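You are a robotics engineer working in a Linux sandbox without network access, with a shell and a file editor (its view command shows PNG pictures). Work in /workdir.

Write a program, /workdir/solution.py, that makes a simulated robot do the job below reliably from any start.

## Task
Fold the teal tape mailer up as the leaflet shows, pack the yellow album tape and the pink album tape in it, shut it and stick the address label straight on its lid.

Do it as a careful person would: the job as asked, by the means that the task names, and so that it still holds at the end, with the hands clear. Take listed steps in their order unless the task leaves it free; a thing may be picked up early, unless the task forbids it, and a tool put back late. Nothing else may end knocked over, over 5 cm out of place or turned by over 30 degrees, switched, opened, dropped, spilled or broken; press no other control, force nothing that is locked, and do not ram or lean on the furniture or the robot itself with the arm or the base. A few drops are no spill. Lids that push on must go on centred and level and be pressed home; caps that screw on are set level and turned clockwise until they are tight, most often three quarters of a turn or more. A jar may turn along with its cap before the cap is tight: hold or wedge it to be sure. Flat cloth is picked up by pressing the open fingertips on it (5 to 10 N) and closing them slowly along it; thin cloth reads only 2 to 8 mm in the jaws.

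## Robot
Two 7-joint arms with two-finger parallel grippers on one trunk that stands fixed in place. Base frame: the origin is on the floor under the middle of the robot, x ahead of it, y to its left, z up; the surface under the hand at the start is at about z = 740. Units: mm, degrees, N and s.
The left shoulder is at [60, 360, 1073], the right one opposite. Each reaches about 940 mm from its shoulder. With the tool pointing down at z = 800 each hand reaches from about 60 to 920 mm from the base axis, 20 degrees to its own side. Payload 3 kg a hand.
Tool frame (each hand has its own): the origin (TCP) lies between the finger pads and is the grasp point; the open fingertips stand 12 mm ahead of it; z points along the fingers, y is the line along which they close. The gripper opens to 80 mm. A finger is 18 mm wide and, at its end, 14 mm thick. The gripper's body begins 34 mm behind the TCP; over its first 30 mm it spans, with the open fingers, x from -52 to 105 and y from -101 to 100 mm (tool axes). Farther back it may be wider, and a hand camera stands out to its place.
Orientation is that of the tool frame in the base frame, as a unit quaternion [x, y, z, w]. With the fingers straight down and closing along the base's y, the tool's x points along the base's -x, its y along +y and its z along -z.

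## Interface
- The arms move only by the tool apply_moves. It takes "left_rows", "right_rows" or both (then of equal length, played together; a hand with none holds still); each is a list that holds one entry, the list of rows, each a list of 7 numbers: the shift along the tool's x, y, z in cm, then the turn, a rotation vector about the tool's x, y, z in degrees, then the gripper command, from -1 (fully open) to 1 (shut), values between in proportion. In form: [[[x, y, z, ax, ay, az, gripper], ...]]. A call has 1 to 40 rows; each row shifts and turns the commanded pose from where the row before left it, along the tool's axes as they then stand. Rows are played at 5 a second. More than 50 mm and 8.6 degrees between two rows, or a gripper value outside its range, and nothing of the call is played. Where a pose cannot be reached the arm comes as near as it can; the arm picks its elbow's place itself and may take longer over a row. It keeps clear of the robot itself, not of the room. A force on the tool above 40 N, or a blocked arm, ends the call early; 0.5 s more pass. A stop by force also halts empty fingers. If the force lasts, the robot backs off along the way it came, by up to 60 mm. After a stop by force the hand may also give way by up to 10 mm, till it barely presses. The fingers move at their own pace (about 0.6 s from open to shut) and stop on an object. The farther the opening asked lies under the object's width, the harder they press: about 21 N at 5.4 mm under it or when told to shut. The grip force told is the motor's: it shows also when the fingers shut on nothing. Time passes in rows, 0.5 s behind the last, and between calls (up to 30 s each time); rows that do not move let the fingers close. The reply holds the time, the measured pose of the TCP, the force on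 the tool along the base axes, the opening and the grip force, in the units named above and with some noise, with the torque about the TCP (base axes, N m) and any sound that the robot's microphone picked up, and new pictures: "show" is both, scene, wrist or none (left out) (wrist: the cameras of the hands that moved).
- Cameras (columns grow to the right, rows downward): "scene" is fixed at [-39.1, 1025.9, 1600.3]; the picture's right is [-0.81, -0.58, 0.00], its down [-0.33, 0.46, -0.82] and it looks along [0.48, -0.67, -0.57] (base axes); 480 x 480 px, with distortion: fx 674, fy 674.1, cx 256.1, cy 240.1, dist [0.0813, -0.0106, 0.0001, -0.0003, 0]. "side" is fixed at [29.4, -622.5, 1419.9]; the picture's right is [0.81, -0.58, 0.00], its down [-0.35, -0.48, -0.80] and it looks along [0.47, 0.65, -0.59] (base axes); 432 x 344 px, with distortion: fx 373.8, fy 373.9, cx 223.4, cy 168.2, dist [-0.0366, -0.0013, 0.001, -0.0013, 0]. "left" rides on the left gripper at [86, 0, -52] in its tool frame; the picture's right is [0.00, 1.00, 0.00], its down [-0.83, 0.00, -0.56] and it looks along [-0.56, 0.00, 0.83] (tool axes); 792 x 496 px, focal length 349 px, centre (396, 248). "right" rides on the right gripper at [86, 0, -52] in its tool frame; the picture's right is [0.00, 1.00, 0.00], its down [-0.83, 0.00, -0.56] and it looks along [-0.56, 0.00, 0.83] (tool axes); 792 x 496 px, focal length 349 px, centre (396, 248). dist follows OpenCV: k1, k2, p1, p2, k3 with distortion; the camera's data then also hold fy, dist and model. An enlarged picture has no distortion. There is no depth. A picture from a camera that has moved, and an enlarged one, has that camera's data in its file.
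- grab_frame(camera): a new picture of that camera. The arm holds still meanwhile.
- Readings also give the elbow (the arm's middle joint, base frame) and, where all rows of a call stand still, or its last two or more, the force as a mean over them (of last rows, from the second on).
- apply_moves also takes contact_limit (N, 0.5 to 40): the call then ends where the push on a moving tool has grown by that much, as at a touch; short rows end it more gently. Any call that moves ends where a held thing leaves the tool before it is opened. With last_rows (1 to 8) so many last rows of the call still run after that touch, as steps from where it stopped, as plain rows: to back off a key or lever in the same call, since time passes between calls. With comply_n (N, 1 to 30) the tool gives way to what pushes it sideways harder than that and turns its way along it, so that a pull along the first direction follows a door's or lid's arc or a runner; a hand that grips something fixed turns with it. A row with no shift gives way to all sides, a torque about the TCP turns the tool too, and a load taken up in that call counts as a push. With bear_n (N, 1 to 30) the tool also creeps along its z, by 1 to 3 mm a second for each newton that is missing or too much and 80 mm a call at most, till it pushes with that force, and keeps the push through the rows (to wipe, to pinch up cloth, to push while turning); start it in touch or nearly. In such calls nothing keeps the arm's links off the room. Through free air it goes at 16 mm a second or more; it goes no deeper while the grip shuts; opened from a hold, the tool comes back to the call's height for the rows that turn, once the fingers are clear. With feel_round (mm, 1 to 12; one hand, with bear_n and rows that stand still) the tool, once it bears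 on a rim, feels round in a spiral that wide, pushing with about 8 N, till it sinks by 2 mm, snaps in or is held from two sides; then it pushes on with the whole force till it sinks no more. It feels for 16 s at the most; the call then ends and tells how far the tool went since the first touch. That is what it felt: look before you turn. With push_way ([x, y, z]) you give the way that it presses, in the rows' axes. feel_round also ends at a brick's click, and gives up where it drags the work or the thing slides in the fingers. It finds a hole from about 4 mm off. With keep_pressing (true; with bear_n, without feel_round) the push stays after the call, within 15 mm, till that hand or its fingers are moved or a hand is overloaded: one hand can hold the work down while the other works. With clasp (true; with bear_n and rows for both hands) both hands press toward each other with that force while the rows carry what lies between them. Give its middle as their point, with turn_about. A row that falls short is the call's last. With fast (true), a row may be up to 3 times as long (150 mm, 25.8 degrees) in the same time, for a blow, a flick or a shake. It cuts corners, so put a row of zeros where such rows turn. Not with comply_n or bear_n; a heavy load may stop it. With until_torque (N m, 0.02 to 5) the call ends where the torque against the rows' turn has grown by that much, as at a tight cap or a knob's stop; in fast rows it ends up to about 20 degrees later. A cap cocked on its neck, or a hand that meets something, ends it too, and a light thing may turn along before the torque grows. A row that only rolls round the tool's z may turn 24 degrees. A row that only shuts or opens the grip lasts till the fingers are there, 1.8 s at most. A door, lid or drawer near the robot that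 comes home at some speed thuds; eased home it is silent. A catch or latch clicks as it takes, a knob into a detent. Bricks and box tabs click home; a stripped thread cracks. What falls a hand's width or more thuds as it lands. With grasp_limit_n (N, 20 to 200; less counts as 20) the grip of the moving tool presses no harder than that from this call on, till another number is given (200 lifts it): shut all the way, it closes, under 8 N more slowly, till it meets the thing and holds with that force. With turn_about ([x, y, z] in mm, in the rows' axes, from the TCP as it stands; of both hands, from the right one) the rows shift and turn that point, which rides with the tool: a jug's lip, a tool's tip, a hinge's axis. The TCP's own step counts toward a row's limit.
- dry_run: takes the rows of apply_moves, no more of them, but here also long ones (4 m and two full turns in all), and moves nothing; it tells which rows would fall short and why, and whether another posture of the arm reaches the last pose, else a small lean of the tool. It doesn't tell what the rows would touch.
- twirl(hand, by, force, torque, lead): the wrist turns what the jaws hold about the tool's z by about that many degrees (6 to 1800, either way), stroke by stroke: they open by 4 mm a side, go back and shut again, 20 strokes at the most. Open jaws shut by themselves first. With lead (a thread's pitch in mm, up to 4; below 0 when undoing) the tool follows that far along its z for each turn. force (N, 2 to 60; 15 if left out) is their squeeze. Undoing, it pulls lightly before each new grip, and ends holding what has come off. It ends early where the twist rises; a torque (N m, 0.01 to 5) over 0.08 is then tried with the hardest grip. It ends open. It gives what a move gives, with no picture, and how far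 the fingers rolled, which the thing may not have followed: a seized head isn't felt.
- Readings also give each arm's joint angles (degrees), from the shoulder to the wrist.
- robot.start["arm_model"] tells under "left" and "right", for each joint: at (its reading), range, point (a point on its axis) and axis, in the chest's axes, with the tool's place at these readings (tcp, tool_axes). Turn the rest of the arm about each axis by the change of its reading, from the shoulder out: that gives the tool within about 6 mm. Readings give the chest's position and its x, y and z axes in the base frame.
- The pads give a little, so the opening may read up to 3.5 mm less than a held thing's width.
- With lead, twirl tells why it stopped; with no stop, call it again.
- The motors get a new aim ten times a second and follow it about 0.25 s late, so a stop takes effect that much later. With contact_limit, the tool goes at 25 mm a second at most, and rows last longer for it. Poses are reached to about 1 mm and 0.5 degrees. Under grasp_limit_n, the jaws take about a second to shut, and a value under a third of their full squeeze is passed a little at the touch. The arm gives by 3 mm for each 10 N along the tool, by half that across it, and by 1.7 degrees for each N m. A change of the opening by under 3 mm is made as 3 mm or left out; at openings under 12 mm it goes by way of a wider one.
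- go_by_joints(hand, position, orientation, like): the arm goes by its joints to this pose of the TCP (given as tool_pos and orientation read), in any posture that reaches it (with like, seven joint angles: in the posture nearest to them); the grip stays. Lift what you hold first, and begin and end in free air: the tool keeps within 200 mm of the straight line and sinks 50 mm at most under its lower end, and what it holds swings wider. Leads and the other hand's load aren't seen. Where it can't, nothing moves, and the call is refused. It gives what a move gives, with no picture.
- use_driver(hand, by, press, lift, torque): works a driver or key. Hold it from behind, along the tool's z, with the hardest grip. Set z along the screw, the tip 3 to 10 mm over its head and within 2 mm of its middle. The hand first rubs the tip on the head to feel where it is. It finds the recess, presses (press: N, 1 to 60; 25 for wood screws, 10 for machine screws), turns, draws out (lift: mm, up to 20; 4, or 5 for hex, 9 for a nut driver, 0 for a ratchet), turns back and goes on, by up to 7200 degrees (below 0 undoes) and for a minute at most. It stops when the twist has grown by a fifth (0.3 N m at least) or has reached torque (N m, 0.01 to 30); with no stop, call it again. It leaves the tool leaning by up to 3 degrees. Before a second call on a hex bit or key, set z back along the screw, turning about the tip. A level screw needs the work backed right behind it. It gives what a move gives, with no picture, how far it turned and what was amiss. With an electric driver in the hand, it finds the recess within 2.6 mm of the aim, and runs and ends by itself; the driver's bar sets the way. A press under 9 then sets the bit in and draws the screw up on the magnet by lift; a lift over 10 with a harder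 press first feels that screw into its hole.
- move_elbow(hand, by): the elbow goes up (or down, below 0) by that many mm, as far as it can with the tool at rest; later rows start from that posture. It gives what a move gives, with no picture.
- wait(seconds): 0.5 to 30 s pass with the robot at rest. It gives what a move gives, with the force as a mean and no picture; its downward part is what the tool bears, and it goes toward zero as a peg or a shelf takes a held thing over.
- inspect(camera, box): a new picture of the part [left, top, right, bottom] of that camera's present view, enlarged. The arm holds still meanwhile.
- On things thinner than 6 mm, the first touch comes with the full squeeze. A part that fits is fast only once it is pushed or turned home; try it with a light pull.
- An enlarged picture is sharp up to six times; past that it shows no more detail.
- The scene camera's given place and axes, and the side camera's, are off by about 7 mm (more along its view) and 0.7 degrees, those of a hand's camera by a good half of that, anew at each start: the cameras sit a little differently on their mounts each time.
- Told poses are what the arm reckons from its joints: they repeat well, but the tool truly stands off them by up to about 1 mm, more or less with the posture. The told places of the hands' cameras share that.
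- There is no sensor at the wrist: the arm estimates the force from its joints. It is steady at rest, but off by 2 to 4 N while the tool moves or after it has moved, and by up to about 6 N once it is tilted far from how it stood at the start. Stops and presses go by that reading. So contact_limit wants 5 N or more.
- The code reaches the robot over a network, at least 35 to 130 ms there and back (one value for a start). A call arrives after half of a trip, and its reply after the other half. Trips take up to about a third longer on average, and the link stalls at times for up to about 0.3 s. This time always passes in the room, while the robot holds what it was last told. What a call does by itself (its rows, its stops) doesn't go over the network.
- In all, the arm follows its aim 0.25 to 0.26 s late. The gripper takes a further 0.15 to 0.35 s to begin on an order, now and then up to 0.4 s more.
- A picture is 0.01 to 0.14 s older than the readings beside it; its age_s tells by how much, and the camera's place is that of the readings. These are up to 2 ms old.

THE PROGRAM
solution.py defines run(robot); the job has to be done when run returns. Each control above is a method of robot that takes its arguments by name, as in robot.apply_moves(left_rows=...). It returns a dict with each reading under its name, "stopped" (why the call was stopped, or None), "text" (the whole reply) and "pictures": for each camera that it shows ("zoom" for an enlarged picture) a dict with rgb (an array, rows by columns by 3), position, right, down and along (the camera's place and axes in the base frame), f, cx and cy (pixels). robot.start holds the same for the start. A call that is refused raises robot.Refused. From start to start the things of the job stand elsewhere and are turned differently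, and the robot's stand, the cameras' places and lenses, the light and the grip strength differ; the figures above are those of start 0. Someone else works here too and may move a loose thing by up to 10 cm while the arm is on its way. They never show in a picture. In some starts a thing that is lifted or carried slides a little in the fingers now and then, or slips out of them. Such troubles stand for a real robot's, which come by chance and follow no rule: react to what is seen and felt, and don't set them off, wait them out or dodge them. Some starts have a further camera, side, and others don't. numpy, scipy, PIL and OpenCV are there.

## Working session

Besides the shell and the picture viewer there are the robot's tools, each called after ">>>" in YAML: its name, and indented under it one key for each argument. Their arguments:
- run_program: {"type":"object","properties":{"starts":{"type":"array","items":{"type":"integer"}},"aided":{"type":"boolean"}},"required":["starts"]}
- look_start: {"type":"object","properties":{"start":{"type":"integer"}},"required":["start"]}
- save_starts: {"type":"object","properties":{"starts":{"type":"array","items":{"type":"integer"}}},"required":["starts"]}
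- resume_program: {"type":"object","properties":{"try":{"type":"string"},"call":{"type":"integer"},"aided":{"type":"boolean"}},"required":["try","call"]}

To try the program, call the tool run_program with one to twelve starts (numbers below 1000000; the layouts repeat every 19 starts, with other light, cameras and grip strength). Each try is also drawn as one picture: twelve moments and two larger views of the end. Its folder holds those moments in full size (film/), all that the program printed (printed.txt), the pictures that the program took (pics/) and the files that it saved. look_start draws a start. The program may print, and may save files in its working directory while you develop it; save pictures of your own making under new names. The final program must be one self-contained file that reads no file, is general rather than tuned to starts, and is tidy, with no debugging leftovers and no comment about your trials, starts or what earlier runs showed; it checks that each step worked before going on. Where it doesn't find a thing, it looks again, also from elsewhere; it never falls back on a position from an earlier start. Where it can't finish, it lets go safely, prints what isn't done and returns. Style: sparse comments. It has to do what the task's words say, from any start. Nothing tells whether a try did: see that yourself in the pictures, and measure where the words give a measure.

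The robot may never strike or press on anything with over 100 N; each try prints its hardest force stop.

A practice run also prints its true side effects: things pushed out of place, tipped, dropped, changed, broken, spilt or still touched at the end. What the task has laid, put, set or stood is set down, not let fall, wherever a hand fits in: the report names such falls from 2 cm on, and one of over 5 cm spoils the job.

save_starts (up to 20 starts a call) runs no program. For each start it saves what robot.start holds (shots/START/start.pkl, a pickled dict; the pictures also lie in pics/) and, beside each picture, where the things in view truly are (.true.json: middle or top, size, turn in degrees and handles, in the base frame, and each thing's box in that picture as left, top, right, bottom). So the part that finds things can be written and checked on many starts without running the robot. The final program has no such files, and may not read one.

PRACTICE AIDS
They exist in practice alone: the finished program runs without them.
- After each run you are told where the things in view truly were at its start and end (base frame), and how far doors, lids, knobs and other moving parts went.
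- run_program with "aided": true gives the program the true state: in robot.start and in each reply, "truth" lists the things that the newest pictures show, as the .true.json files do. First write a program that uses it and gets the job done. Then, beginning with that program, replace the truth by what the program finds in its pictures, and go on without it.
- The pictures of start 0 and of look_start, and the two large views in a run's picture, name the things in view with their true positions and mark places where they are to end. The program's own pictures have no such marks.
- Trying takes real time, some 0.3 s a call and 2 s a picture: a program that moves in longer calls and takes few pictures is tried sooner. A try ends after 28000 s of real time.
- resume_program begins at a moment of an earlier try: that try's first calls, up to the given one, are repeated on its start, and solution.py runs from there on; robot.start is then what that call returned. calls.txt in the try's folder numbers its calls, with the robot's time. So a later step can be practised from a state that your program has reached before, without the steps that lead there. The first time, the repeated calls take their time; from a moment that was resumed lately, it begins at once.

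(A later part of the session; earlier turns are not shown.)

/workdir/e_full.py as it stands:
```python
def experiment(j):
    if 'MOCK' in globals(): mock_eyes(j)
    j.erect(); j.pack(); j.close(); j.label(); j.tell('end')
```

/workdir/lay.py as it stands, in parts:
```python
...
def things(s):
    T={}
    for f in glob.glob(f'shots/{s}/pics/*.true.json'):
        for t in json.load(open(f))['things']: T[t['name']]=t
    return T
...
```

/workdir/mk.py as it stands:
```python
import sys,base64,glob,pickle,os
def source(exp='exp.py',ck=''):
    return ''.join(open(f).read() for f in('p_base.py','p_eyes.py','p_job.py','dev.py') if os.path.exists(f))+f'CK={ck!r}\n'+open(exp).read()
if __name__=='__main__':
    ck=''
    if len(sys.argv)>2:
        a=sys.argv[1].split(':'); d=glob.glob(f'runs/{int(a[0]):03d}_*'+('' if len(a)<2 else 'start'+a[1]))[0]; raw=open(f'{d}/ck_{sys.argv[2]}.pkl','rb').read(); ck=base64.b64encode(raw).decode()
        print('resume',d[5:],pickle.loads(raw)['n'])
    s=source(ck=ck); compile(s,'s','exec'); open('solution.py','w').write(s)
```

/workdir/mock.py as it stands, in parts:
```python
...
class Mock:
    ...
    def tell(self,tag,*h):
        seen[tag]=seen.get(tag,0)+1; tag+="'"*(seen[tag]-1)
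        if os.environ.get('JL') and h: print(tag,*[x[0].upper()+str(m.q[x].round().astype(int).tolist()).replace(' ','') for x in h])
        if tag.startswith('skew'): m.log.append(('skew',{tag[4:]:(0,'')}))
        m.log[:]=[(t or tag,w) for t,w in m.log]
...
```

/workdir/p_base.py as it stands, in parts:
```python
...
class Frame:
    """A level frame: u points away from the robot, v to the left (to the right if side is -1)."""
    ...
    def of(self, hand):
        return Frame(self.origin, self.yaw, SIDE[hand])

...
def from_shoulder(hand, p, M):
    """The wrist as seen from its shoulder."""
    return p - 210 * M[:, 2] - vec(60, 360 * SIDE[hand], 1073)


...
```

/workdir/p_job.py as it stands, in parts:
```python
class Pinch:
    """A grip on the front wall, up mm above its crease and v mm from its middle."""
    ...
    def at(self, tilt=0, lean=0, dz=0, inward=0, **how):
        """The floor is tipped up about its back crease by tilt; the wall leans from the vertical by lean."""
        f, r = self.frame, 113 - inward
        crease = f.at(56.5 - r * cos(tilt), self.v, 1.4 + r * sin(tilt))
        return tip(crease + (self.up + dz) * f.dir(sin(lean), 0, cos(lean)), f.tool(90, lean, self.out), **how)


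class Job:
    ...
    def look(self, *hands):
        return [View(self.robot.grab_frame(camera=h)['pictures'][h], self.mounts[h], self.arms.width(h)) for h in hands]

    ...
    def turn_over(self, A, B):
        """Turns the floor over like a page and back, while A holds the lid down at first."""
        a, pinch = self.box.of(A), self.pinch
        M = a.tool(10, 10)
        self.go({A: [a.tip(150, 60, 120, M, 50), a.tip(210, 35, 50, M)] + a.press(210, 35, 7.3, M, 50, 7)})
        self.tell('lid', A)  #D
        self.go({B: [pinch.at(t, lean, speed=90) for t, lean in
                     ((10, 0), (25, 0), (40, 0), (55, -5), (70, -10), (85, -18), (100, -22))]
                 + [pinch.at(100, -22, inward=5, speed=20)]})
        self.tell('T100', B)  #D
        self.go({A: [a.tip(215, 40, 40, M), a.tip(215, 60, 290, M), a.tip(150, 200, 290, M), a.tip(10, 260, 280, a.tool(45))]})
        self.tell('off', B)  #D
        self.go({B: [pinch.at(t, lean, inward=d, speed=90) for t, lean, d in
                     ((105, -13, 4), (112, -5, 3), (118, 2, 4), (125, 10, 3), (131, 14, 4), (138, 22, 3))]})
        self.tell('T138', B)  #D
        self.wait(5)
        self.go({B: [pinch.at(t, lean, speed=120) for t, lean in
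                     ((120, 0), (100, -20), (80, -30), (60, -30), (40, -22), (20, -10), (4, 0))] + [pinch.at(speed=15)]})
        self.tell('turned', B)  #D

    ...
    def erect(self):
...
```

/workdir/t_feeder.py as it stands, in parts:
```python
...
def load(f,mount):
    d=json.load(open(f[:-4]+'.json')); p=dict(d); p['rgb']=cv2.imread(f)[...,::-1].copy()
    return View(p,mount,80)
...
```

```bash
cd /workdir && cmp solution.py old/final_148.py && echo same; cat runs/148_start262/calls.txt | awk '{printf "%s:%s:%s ", $1,$2,substr($4,1,5)}'; echo; sed -n 1,48p runs/147_start262/calls.txt | awk '{printf "%s:%s:%s ", $1,$2,substr($4,1,5)}'; echo; ls runs/148_start262/film runs/148_start262/pics | tr '\n' ' '; cat sites.py; cat post.py | head -40
```

```text
same
1:1.4:apply 2:3.8:apply 3:8.0:go_by 4:12.1:go_by 5:12.1:grab_ 6:12.2:grab_ 7:13.3:apply 8:14.1:go_by 9:14.9:go_by 10:14.9:grab_ 11:15.0:grab_ 12:18.4:apply 13:18.4:grab_ 14:18.5:grab_ 15:21.9:apply 16:22.7:go_by 17:23.7:go_by 18:25.6:grab_ 19:25.7:grab_ 20:29.0:apply 21:29.1:grab_ 22:29.1:grab_ 23:32.1:apply 24:35.2:apply 25:38.4:apply 26:40.9:wait 27:43.7:apply 28:47.8:apply 29:50.4:apply 30:52.1:apply 31:54.3:apply 32:56.4:apply 33:58.2:apply 34:61.7:apply 35:65.5:apply 36:69.3:apply 37:71.8:apply 38:77.4:wait 39:80.2:apply 40:81.3:apply 41:83.5:apply 42:84.2:apply 
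1:1.4:apply 2:3.7:apply 3:8.0:go_by 4:12.0:go_by 5:12.1:grab_ 6:12.2:grab_ 7:13.3:apply 8:14.1:go_by 9:14.9:go_by 10:14.9:grab_ 11:15.0:grab_ 12:18.5:apply 13:18.5:grab_ 14:18.6:grab_ 15:22.0:apply 16:22.8:go_by 17:23.8:go_by 18:25.5:grab_ 19:25.6:grab_ 20:28.9:apply 21:29.0:grab_ 22:29.0:grab_ 23:31.9:apply 24:35.1:apply 25:38.4:apply 26:40.9:wait 27:43.7:apply 28:47.8:apply 29:50.3:apply 30:52.1:apply 31:54.4:apply 32:56.3:apply 33:58.2:apply 34:61.7:apply 35:65.5:apply 36:69.3:apply 37:71.8:apply 38:77.4:wait 39:82.6:apply 40:82.7:grab_ 41:85.7:apply 42:87.4:apply 43:91.8:apply 44:95.4:wait 45:96.7:apply 46:102.1:apply 47:107.6:apply 48:109.4:apply 
runs/148_start262/film: 00_0s.png 01_8s.png 02_18s.png 03_24s.png 04_29s.png 05_35s.png 06_48s.png 07_54s.png 08_62s.png 09_69s.png 10_83s.png 11_84s.png  runs/148_start262/pics: 000_left.json 000_left.png 000_right.json 000_right.png 000_scene.json 000_scene.png 000_side.json 000_side.png 006_left.json 006_left.png 007_right.json 007_right.png 012_left.json 012_left.png 013_right.json 013_right.png 016_left.json 016_left.png 017_right.json 017_right.png 022_left.json 022_left.png 023_right.json 023_right.png 026_left.json 026_left.png 027_right.json 027_right.png SITES={0: (356, 8), 1: (356, 58), 2: (306, -44), 3: (256, 5), 4: (306, -46), 5: (256, 49), 6: (356, 6), 7: (406, -104), 8: (306, 1), 9: (256, -49), 10: (406, -39), 11: (306, 54), 12: (406, 108), 13: (356, 1), 14: (256, -92), 15: (206, -100), 16: (256, 53), 17: (306, 55), 18: (356, 10)}
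BOXES={0: (568.0, 45.0), 1: (542.0, 109.0), 2: (467.0, -25.0), 3: (420.0, -22.0), 4: (496.0, -76.0), 5: (368.0, 63.0), 6: (533.0, 39.0), 7: (540.0, -81.0), 8: (416.0, -14.0), 9: (352.0, -17.0), 10: (535.0, -75.0), 11: (433.0, 53.0), 12: (551.0, 123.0), 13: (436.0, 10.0), 14: (408.0, -47.0), 15: (386.0, -57.0), 16: (447.0, 59.0), 17: (496.0, 36.0), 18: (437.0, -33.0)}
def layout_of(j):
    c=j.true('teal tape mailer')['centre']
    return min(BOXES,key=lambda s:np.hypot(BOXES[s][0]-c[0],BOXES[s][1]-c[1]))
from kin import *
from scipy.spatial.transform import Rotation as R
KK={h:Kin(h) for h in('left','right')}
def family(h,p,M,seeds=((-35,69,72,132,-85,63),(10,-10,0,130,0,60),(-90,-20,120,150,60,40),(-60,60,60,140,20,-20)),step=6):
    K=KK[h];out=[]
    for sd in seeds:
        for j7 in (60,-100):
            q,e=K.ik(p,M,np.r_[sd,j7],80)
            if e>2e-3 or any(np.abs(q-o).max()<10 for o in out): continue
            for sg in(1,-1):
                r=q.copy();prev=None
                for _ in range(90):
                    x,N,P,A=K.fk(r);n=np.linalg.svd(np.r_[np.cross(A,x-P).T/300,A.T])[2][-1]
                    n=n*(sg if prev is None else np.sign(n@prev));prev=n
                    r2,e=K.ik(p,M,r+n*step,6)
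                    if e>2e-3 or np.abs(r2-r).max()<step/6: break
                    r=r2;out.append(r)
    return out
def margin(h,q):
    K=KK[h];m=np.minimum(q-K.rng[:,0],K.rng[:,1]-q);return min(m.min(),abs(q[5])+5)
def best(h,p,M):
    F=[q for q in family(h,p,M) if KK[h].fk(q)[2][3][1]*(1 if h=='left' else -1)>50]
    if not F: return -1,np.zeros(7)
    q=max(F,key=lambda q:margin(h,q));return margin(h,q),q
if __name__=='__main__':
    exec(open('p_base.py').read());exec(open('sites.py').read())
    from lay import things
    def ltool(f,sk,bend): return rot(f.dir(sin(bend),0,cos(bend)),-f.side*sk)@f.tool(90,bend-90)
    fmt=lambda m,q:f"{m:.0f}{q.round().astype(int).tolist()}".replace(' ','')
    for h,sks in(('left',(0,10)),('right',(0,10,20))):
        for sk in sks:
            for x,y in((421,20),(421,-45)):
                f=Frame((x-1,y-18.5,801.5),0).of(h);print('lay',h,sk,x,y,fmt(*best(h,*f.tip(-34,0,19,ltool(f,sk,45))[:2])))
    for s in (0,2,3,8,11,13,16,17,18):
        t=things(s)['address label']
        for h,sks in(('left',(0,10)),('right',(0,10,20))):
            o=[]
            for sk in sks:
                f=Frame((*t['centre'][:2],740),t['yaw']+90).of(h);M=ltool(f,sk,60);o.append(fmt(*best(h,*tip(f.at(-50,0,58)+40*across(M,Z),M)[:2])))
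            print(s,h,*o)
```

View /workdir/runs/148_start262/film.png

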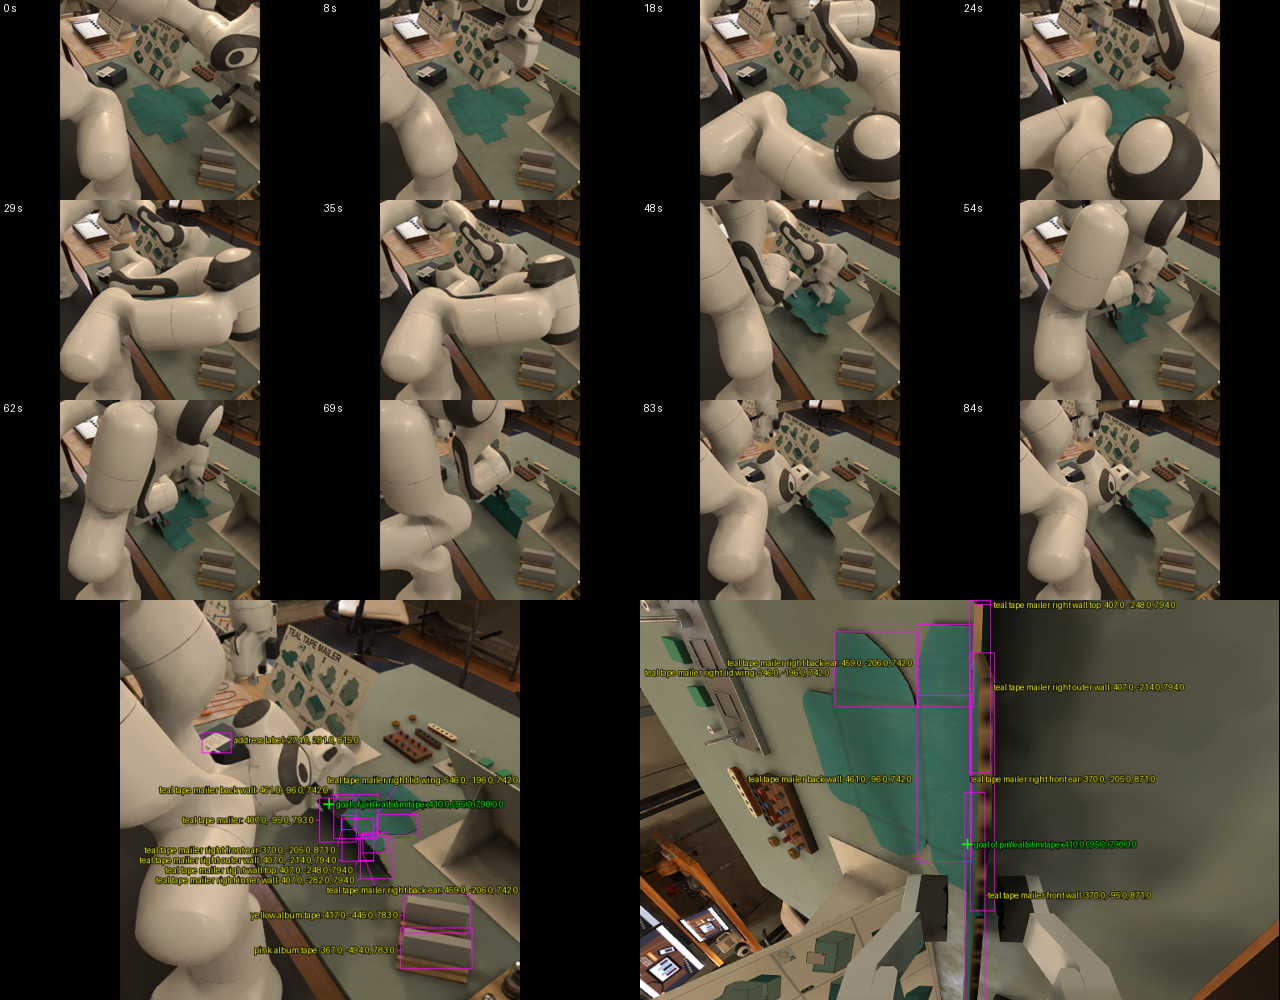

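```bash
cd /workdir && for d in runs/*_start*; do s=${d##*start}; s=${s%%_*}; if [ $((s%19)) = 15 ] && [ -f $d/trace.txt ]; then echo "== $d"; sed -n '/^lid /,/^turned/p' $d/trace.txt | cut -c1-190 | head -8; fi; done 2>/dev/null | tail -48; sed -n 1,200p mock.py | grep -n -i "body\|trunk\|self\b" | head -20; python3 - <<'E'
import pickle
from lay import things
for k,t in things(15).items():
    if 'centre' in t and 'teal tape mailer ' not in k and -350<t['centre'][1]<200: print(k,t['centre'],t.get('size'),t.get('yaw'))
E
```

```text
T138 #33 t74 R(151,-60,106.1) F(1,3,6) w3.0 box(98,0,41) y0 t138 bw=136 fw=-25
turned #35 t85 R(-56,-60,33.0) F(0,3,3) w3.0 box(1,1,3) y0 t1 bw=66 fw=88
== runs/083_start72
lid #31 t60 L(210,35,5.1) F(-2,1,12) w50.0 box(1,-1,2) y0 t1 bw=2 fw=88 lid=-2
T100 #32 t63 R(65,-61,141.2) F(-0,-7,16) w2.8 box(67,-1,57) y0 t100 bw=100 fw=-33
off #33 t67 R(66,-60,141.2) F(1,-5,14) w2.8 box(68,-1,57) y0 t100 bw=100 fw=-33
T138 #34 t70 R(151,-60,106.3) F(-0,-1,7) w2.8 box(98,0,41) y0 t137 bw=136 fw=-24
turned #36 t80 R(-57,-60,33.1) F(0,1,2) w2.8 box(0,0,2) y0 t1 bw=65 fw=89
== runs/086_start72
lid #31 t60 L(211,34,5.1) F(-1,2,11) w50.0 box(0,-1,2) y0 t1 bw=2 lid=-3
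T100 #32 t64 R(65,-60,141.7) F(0,-6,18) w2.8 box(67,-1,57) y1 t100 bw=100 fw=-33
off #33 t68 R(65,-60,141.4) F(2,-5,17) w2.8 box(67,0,57) y0 t100 bw=100 fw=-34
T138 #34 t70 R(151,-60,107.0) F(0,1,6) w2.8 box(97,0,41) y0 t137 bw=136 fw=-25
turned #36 t81 R(-56,-60,35.2) F(1,1,2) w2.8 box(1,0,3) y0 t1 bw=66 fw=88
== runs/088_start110
lid #31 t62 L(211,34,4.7) F(-3,3,12) w50.2 box(1,-1,2) y0 t1 bw=2 fw=88 lid=-2
T100 #32 t66 R(65,-61,141.7) F(-2,-3,13) w2.9 box(67,-1,57) y0 t99 bw=99 fw=-32
off #33 t70 R(65,-60,141.4) F(-0,-3,15) w2.9 box(68,-1,57) y0 t100 bw=100 fw=-33
T138 #34 t72 R(151,-60,107.6) F(-1,-2,5) w2.9 box(99,0,41) y0 t137 bw=136 fw=-24
turned #36 t83 R(-56,-60,35.1) F(1,0,1) w2.9 box(1,1,3) y0 t1 bw=64 fw=88
== runs/089_start110
== runs/091_start129
lid #33 t61 L(210,35,5.1) F(-2,-0,13) w50.2 box(1,-4,2) y0 t1 bw=2 fw=88 lid=-2
T100 #34 t64 R(66,-60,141.2) F(0,-8,16) w2.9 box(68,-4,57) y0 t100 bw=100 fw=-33
off #35 t68 R(66,-60,141.0) F(0,-5,16) w2.9 box(69,-4,57) y0 t100 bw=100 fw=-34
T138 #36 t71 R(151,-60,105.0) F(-0,-3,7) w2.9 box(96,-4,41) y0 t140 bw=137 fw=-27 lid=3 row=-2
turned #38 t81 R(-56,-60,33.8) F(-2,-0,1) w2.9 box(1,-5,2) y0 t1 bw=65 fw=89
== runs/100_start129
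== runs/101_start148
lid #33 t66 L(210,35,4.7) F(-0,1,12) w50.2 box(1,-2,2) y0 t1 bw=2 fw=88 lid=-2
T100 #34 t70 R(64,-61,142.9) F(-3,-4,14) w2.9 box(67,-2,57) y0 t99 bw=99 fw=-32
off #35 t74 R(64,-60,142.7) F(-1,-3,13) w2.9 box(68,-2,57) y0 t100 bw=99 fw=-32
T138 #36 t76 R(152,-60,108.6) F(-1,-2,7) w2.9 box(98,-1,41) y0 t137 bw=136 fw=-24
turned #38 t87 R(-56,-60,36.2) F(-0,1,3) w2.9 box(1,0,3) y0 t1 bw=65 fw=88
== runs/104_start167
lid #33 t61 L(210,35,5.0) F(0,-0,10) w50.1 box(1,-1,2) y0 t1 bw=2 lid=-2
T100 #34 t65 R(65,-61,140.5) F(-1,-8,16) w2.8 box(67,-2,57) y0 t100 bw=100 fw=-33
off #35 t69 R(65,-60,140.2) F(-1,-8,15) w2.8 box(68,-1,57) y0 t100 bw=100 fw=-33
T138 #36 t71 R(151,-60,104.2) F(-2,-0,8) w2.8 box(95,-1,41) y0 t140 bw=137 fw=-27 lid=3 row=-2
turned #38 t82 R(-56,-60,33.2) F(-1,-2,3) w2.8 box(1,-1,2) y0 t1 bw=65 fw=88
== runs/107_start186
== runs/114_start186
lid #34 t62 L(210,35,5.3) F(-1,2,9) w50.4 box(2,-1,2) y0 t1 bw=2 fw=88 lid=-2
T100 #35 t66 R(65,-60,141.9) F(-1,-7,16) w3.0 box(68,-2,57) y0 t100 bw=100 fw=-33
off #36 t70 R(65,-60,141.7) F(-0,-5,15) w3.0 box(69,-2,57) y0 t100 bw=100 fw=-34
T138 #37 t72 R(152,-60,108.2) F(1,-1,6) w3.0 box(99,-1,41) y0 t137 bw=136 fw=-24
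turned #39 t83 R(-56,-60,35.0) F(-1,2,2) w3.0 box(2,-1,3) y0 t1 bw=66 fw=88
== runs/115_start186
103:    def tell(self,tag,*h):
teal tape mailer [386.0, -57.0, 741.0] [176.0, 113.0, 3.0] -97.0
blue pole magnet [765.0, 55.0, 759.0] [10.0, 10.0, 19.0] 90.0
red pole magnet [765.0, 1.0, 759.0] [10.0, 10.0, 19.0] 90.0
```

View /workdir/runs/148_start262/film/10_83s.png

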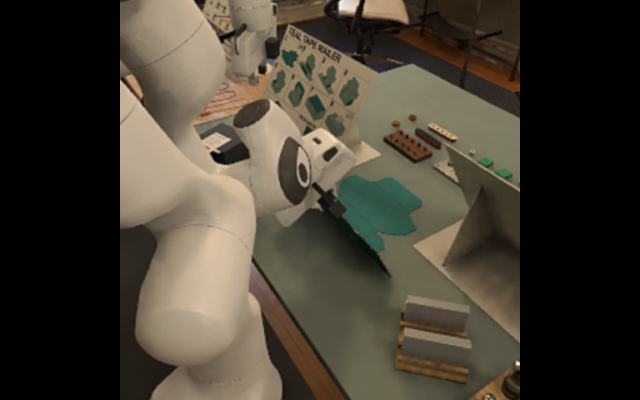

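```bash
cd /workdir && cat mock.py | cut -c1-200; cat > t_room.py <<'E'
import pickle,glob,numpy as np
exec(open('p_base.py').read()); exec(open('p_job.py').read().split('class Job')[0])
f=Frame((371,-96,740),0).of('right'); P=Pinch(f,33,60)
for nm,path in(('go',((0,0),(10,0),(25,0),(40,0),(55,-5),(70,-10),(85,-18),(100,-22))),('back',((120,0),(100,-20),(80,-30),(60,-30),(40,-22),(20,-10),(4,0)))):
    print(nm,[(t,l,int(np.linalg.norm(from_shoulder('right',*P.at(t,l)[:2]))),int((P.at(t,l)[0]-210*P.at(t,l)[1][:,2])[0])) for t,l in path])
for d in('114_start186','104_start167','101_start148','091_start129'):
    L=pickle.load(open(f'runs/{d}/log.pkl','rb'))
    print(d,[(o['clock'],np.round(o['right_joint angles']).astype(int).tolist()) for k,kw,o in L if 56<o['clock']<88 and k=='apply_moves'][-5:])
E
python3 t_room.py
```

```text
import pickle,sys,numpy as np
from geo import *
from lay import things,R2
from mk import source
import os
GAIN=float(os.environ.get('GAIN',3))
PICK={0:(776,-370),6:(776,-370),7:(826,-470),10:(826,-420),11:(726,-320),12:(826,-270),13:(776,-370),16:(676,-320),18:(776,-370)}
MAIL={1:(786,435,-90),2:(711,331,-90),7:(797,268,-86),10:(808,342,-90),11:(726,430,-91),12:(796,485,-90),14:(696,285,-90),16:(672,430,-87),17:(715,430,-90)}
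def world(s):
    T=things(s)
    if s in PICK: T['pickup leaflet']=dict(name='pickup leaflet',centre=[*PICK[s],873],yaw=90)
    if s in MAIL: T['mailer leaflet']=dict(name='mailer leaflet',centre=[*MAIL[s][:2],873],yaw=MAIL[s][2])
    return T
def obstacles(s):
    T=world(s);O={}
    def put(n,P,t):
        P=np.array(P,float);O[n]=np.c_[P[:,:2]@R2(t['yaw']).T+t['centre'][:2],P[:,2]]
    for n,t in T.items():
        if 'leaflet' in n:
            k=1
            put(n[:6],[(a,k*b,z) for a in(-210,210) for b,z in((-96,740),(-90,740),(70,1005),(96,1005))],t)
            put(n[:4]+'sup',[(a,k*b,z) for a in(-162,162) for b,z in((-96,740),(96,740),(50,960))],t)
        elif n in('label feeder','tape holder') or 'album' in n:
            a,c=t['size'][:2]
            if t['tilt']==90: c=t['size'][2]
            put(n[:8],boxp((-a/2,a/2),(-c/2,c/2),t['foot_top_z']),t)
    if 'label fe' not in O:
        t=T['address label']; put('label fe',boxp((-60,60),(-20,98),(740,815)),t)
    px,py=T['pickup leaflet']['centre'][:2]
    O['tubes']=boxp((px-320,px-155),(py-280,py-110),(740,838))
    O['stand']=boxp((-100,165),(-450,450),(600,762))
    return O,T
def follow(K,q,p,M,g=3,m0=17):
    for it in range(8):
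        x,N,P,A=K.fk(q);e=np.r_[(p-x)/300,R.from_matrix(M@N.T).as_rotvec()]
        if it and np.linalg.norm(e)<3e-4: break
        J=np.r_[np.cross(A,x-P).T/300,A.T];lo,hi=q-K.rng[:,0],K.rng[:,1]-q
        z=g*(np.maximum(0,1-lo/m0)-np.maximum(0,1-hi/m0))*(it==0)
        w=np.where((np.minimum(lo,hi)<1e-6)&(it>0),.02,1);Jw=J*w
        Ji=w[:,None]*Jw.T@np.linalg.inv(Jw@Jw.T+1e-5*np.eye(6))
        d=np.degrees(Ji@e)+z-Ji@J@z
        q=np.clip(q+d*min(1,20/(np.abs(d).max()+1e-9)),K.rng[:,0],K.rng[:,1])
    return q,np.linalg.norm(e)
class Mock:
    Refused=Exception
    def __init__(s,layout,every=2):
        s.start=pickle.load(open(f'/workdir/shots/{layout}/start.pkl','rb'));s.O,s.T=obstacles(layout);s.start['truth']=list(s.T.values())
        s.K={h:Kin(h,s.start) for h in('left','right')};s.q={h:k.at.copy() for h,k in s.K.items()};s.w={h:80 for h in s.K}
        s.cmd={h:(np.array(s.start[h+'_tool_pos']),R.from_quat(s.start[h+'_orientation']).as_matrix()) for h in s.K}
        s.t=0;s.log=[];s.every=every;s.tag='';s.extra={};s.layout=layout
    def reply(s):
        r=dict(stopped=None,text='',clock=s.t,truth=s.start['truth'],pictures={})
        for h in s.K:
            p,M=s.cmd[h];r.update({h+'_tool_pos':p,h+'_orientation':R.from_matrix(M).as_quat(),h+'_width':max(s.w[h],2.8),h+'_force':[0,0,0],h+'_joint angles':s.q[h]})
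        return r
    def apply_moves(s,**k):
        rows={h:k[h+'_rows'][0] for h in s.K if h+'_rows' in k};n=len(next(iter(rows.values())));worst={}
        def note(key,v,what):
            if v<worst.get(key,(1e9,))[0]: worst[key]=(v,what)
        A={h:arm(s.K[h],s.q[h],s.w[h]) for h in s.K}
        for i in range(n):
            for h,rr in rows.items():
                p,M=s.cmd[h];r=np.array(rr[i]);s.w[h]=40*(1-r[6]);K=s.K[h];q=s.q[h]
                if not r[:6].any(): continue
                for part in(.5,1):
                    s.cmd[h]=(p+M@r[:3]*10*part,M@R.from_rotvec(r[3:6]*part,degrees=True).as_matrix());q,e=follow(K,q,*s.cmd[h],g=GAIN)
                if e>4e-3:
                    note('reach'+h[0].upper(),-e*300,'');q2,e2=K.ik(*s.cmd[h],np.r_[-50,70,72,135,-85,55,s.q[h][6]],80)
                    if e2<e and e>.03: q=q2
                s.q[h]=q
                d=np.linalg.norm(s.cmd[h][0]-210*s.cmd[h][1][:,2]-K.P[0]*[1,1,0]-[0,0,1073]);note('near'+h[0].upper(),d-276,'')
                m=np.minimum(s.q[h]-s.K[h].rng[:,0],s.K[h].rng[:,1]-s.q[h]);note(h[0].upper(),m.min()*3,f'j{m.argmin()+1}')
            if i%s.every==0 or i==n-1:
                for h in rows:
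                    A[h]=arm(s.K[h],s.q[h],s.w[h])
                    for o,P in {**s.O,**s.extra}.items():
                        c=closest({n_:v for n_,v in A[h].items() if not(n_[0]=='f' and o in('yellow a','pink alb','label fe') and s.free)},{o:P},30)
                        if len(c)>1: note(h[0].upper()+':'+o,c[0],c[1])
                    z=min((v[:,2].min()-740,n_) for n_,v in A[h].items() if n_[0]!='f');note('table'+h[0].upper(),z[0],z[1])
                c=closest(A['left'],A['right'],40)
                if len(c)>1: note('arms',c[0],c[1]+'-'+c[2])
        s.t+=n/5+.6;s.log.append((s.tag,worst));return s.reply()
    free=False
    def go_by_joints(s,hand,position,orientation,like):
        K=s.K[hand];M=R.from_quat(orientation).as_matrix();q,e=K.ik(np.array(position),M,like,200);worst={}
        if e>2e-3: s.log.append(('',{'joints':(-e*300,hand)}))
        if np.abs(q-s.q[hand]).max()>25:
            o='left' if hand=='right' else 'right';B=arm(s.K[o],s.q[o],s.w[o])
            for t in np.linspace(.1,.9,7):
                A=arm(K,s.q[hand]+t*(q-s.q[hand]),s.w[hand])
                for n,c in [(n,closest(A,{n:P},30)) for n,P in s.O.items()]+[('arms',closest(A,B,40))]:
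                    if len(c)>1 and c[0]<worst.get('J'+hand[0]+':'+n,(1e9,))[0]: worst['J'+hand[0]+':'+n]=(c[0],c[1])
            s.log.append(('',worst))
        s.q[hand]=q;s.cmd[hand]=(np.array(position),M);s.t+=4
        return s.reply()
    def dry_run(s,**k):
        r=s.reply();r['text']='fall short' if os.environ.get('SWING') and len(next(iter(k.values()))[0])==7 else '';return r
    def move_elbow(s,hand,by): s.q[hand]=lower(s.K[hand],s.q[hand],by);s.t+=2;return s.reply()
    def wait(s,seconds): s.t+=seconds;return s.reply()
    def __getattr__(s,k): return lambda **kw:s.reply()
def go(layout,src,lim=12):
    g={};exec(src,g);m=Mock(layout);seen={}
    def tell(self,tag,*h):
        seen[tag]=seen.get(tag,0)+1; tag+="'"*(seen[tag]-1)
        if os.environ.get('JL') and h: print(tag,*[x[0].upper()+str(m.q[x].round().astype(int).tolist()).replace(' ','') for x in h])
        if tag.startswith('skew'): m.log.append(('skew',{tag[4:]:(0,'')}))
        m.log[:]=[(t or tag,w) for t,w in m.log]
    g['Job'].tell=tell;g['Job'].mark=lambda *a:None;g['print']=lambda *a,**k:None;g['MOCK']=m
    g['run'](m);out={}
    for t,w in m.log:
        for k,(v,what) in w.items():
            if v<lim and v<out.get((t,k),(1e9,))[0]: out[t,k]=(v,what)
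    return layout,m.t,out
if __name__=='__main__':
    from multiprocessing import Pool
    import os
    src=source(sys.argv[1])+os.environ.get('SET','')
    L=[int(a) for a in sys.argv[2:]] or range(19);A={};lim=float(os.environ.get('LIM',8));only=os.environ.get('ONLY','').split()
    with Pool(2) as p:
        for l,t,out in p.starmap(go,[(l,src,lim) for l in L]):
            for (tag,k),(v,what) in out.items():
                if not only or tag.strip("'") in only: A.setdefault(tag,{}).setdefault((k,what),[]).append(f'{l}:{v:.0f}' if v else str(l))
    for tag,d in A.items():
        print((tag+' | '+'; '.join(f"{k.replace(' ','')} {w} [{' '.join(v) if len(v)<9 else str(len(v))+'x '+v[0]}]" for (k,w),v in d.items()))[:330])
go [(0, 0, 335, 314), (10, 0, 332, 316), (25, 0, 335, 325), (40, 0, 347, 340), (55, -5, 347, 340), (70, -10, 351, 344), (85, -18, 346, 338), (100, -22, 356, 351)]
back [(120, 0, 471, 484), (100, -20, 363, 359), (80, -30, 300, 280), (60, -30, 274, 243), (40, -22, 276, 245), (20, -10, 300, 277), (4, 0, 333, 314)]
114_start186 [(65.8, [-87, 7, 108, 156, -72, 15, -1]), (69.5, [-87, 7, 108, 156, -72, 15, -1]), (72.1, [-32, 38, 55, 118, -24, 64, -51]), (82.9, [-14, 14, 38, 162, -57, 11, -10]), (85.9, [-14, 14, 38, 162, -57, 11, -10])]
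104_start167 [(68.6, [-87, 6, 108, 156, -72, 14, 0]), (71.2, [-115, -33, 133, 118, 34, 67, -93]), (81.6, [-92, -15, 145, 162, 57, 10, -93]), (84.7, [-92, -15, 145, 162, 58, 10, -93]), (87.0, [-92, -15, 145, 162, 58, 10, -94])]
101_start148 [(65.8, [-30, 20, 52, 161, -69, 17, -2]), (69.7, [-88, 8, 110, 156, -71, 15, -2]), (73.5, [-88, 7, 110, 156, -71, 15, -2]), (76.2, [-29, 36, 53, 118, -22, 63, -52]), (86.6, [-87, -15, 140, 163, 58, 11, -93])]
091_start129 [(68.3, [-88, 6, 110, 156, -69, 14, -3]), (70.8, [-115, -33, 134, 117, 33, 67, -92]), (81.1, [-92, -14, 145, 162, 54, 10, -90]), (84.2, [-92, -14, 145, 162, 54, 10, -90]), (86.0, [-93, -14, 146, 162, 55, 10, -91])]
```

```bash
cd /workdir && cat sites.py e_full.py > exp.py; time LIM=22 python3 - <<'E'
import os,sys
from mock import *
from multiprocessing import Pool
src=source('exp.py'); A={}
with Pool(2) as p:
    for l,t,out in p.starmap(go,[(l,src,22) for l in range(19)]):
        for (tag,k),(v,what) in out.items():
            if k.startswith('near'): A.setdefault((tag,k),[]).append(f'{l}:{v+276:.0f}')
for k,v in A.items(): print(*k,*v)
E
```

```text
skewl0 nearL 0:290 13:279 17:253 18:291
lab nearL 0:280 3:286 6:291 13:270 17:244 18:283
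labup nearL 0:287 3:291 13:277 17:251 18:289
labpinch nearL 0:283 3:289 6:294 13:273 17:248 18:286
peeled nearL 0:283 3:288 6:295 13:273 17:248 18:286
skewl15 nearL 3:284
turned nearR 15:272
slid'' nearR 15:280
flat' nearR 15:284
r90' nearR 15:289
sq0' nearR 15:292
slid''' nearR 15:287
lean nearR 15:294
real	1m3.527s
user	1m49.766s
sys	0m0.185s
```

```bash
cd /workdir && python3 - <<'E'
def sub(f,a,b):
    s=open(f).read(); assert s.count(a)==1,(f,a,s.count(a)); open(f,'w').write(s.replace(a,b))
sub('p_job.py',"((120, 0), (100, -20), (80, -30), (60, -30), (40, -22), (20, -10), (4, 0))]","((120, 0), (100, -20), (80, -23), (60, -16), (40, -8), (20, -2), (4, 0))]")
E
sed -i 's/((120,0),(100,-20),(80,-30),(60,-30),(40,-22),(20,-10),(4,0))/((120,0),(100,-20),(80,-23),(60,-16),(40,-8),(20,-2),(4,0))/' t_room.py; python3 t_room.py | head -2
cat > e_turn.py <<'E'
class Done(Exception): pass
def experiment(j):
    def mark(s,name):
        if name=='turned': raise Done
    Job.mark=mark
    try: j.erect()
    except Done: j.look('left'); j.tell('end','left','right')
E
cat sites.py e_turn.py > exp.py; python3 mk.py
```

```text
go [(0, 0, 335, 314), (10, 0, 332, 316), (25, 0, 335, 325), (40, 0, 347, 340), (55, -5, 347, 340), (70, -10, 351, 344), (85, -18, 346, 338), (100, -22, 356, 351)]
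back [(120, 0, 471, 484), (100, -20, 363, 359), (80, -23, 321, 308), (60, -16, 315, 300), (40, -8, 319, 305), (20, -2, 326, 312), (4, 0, 333, 314)]
```

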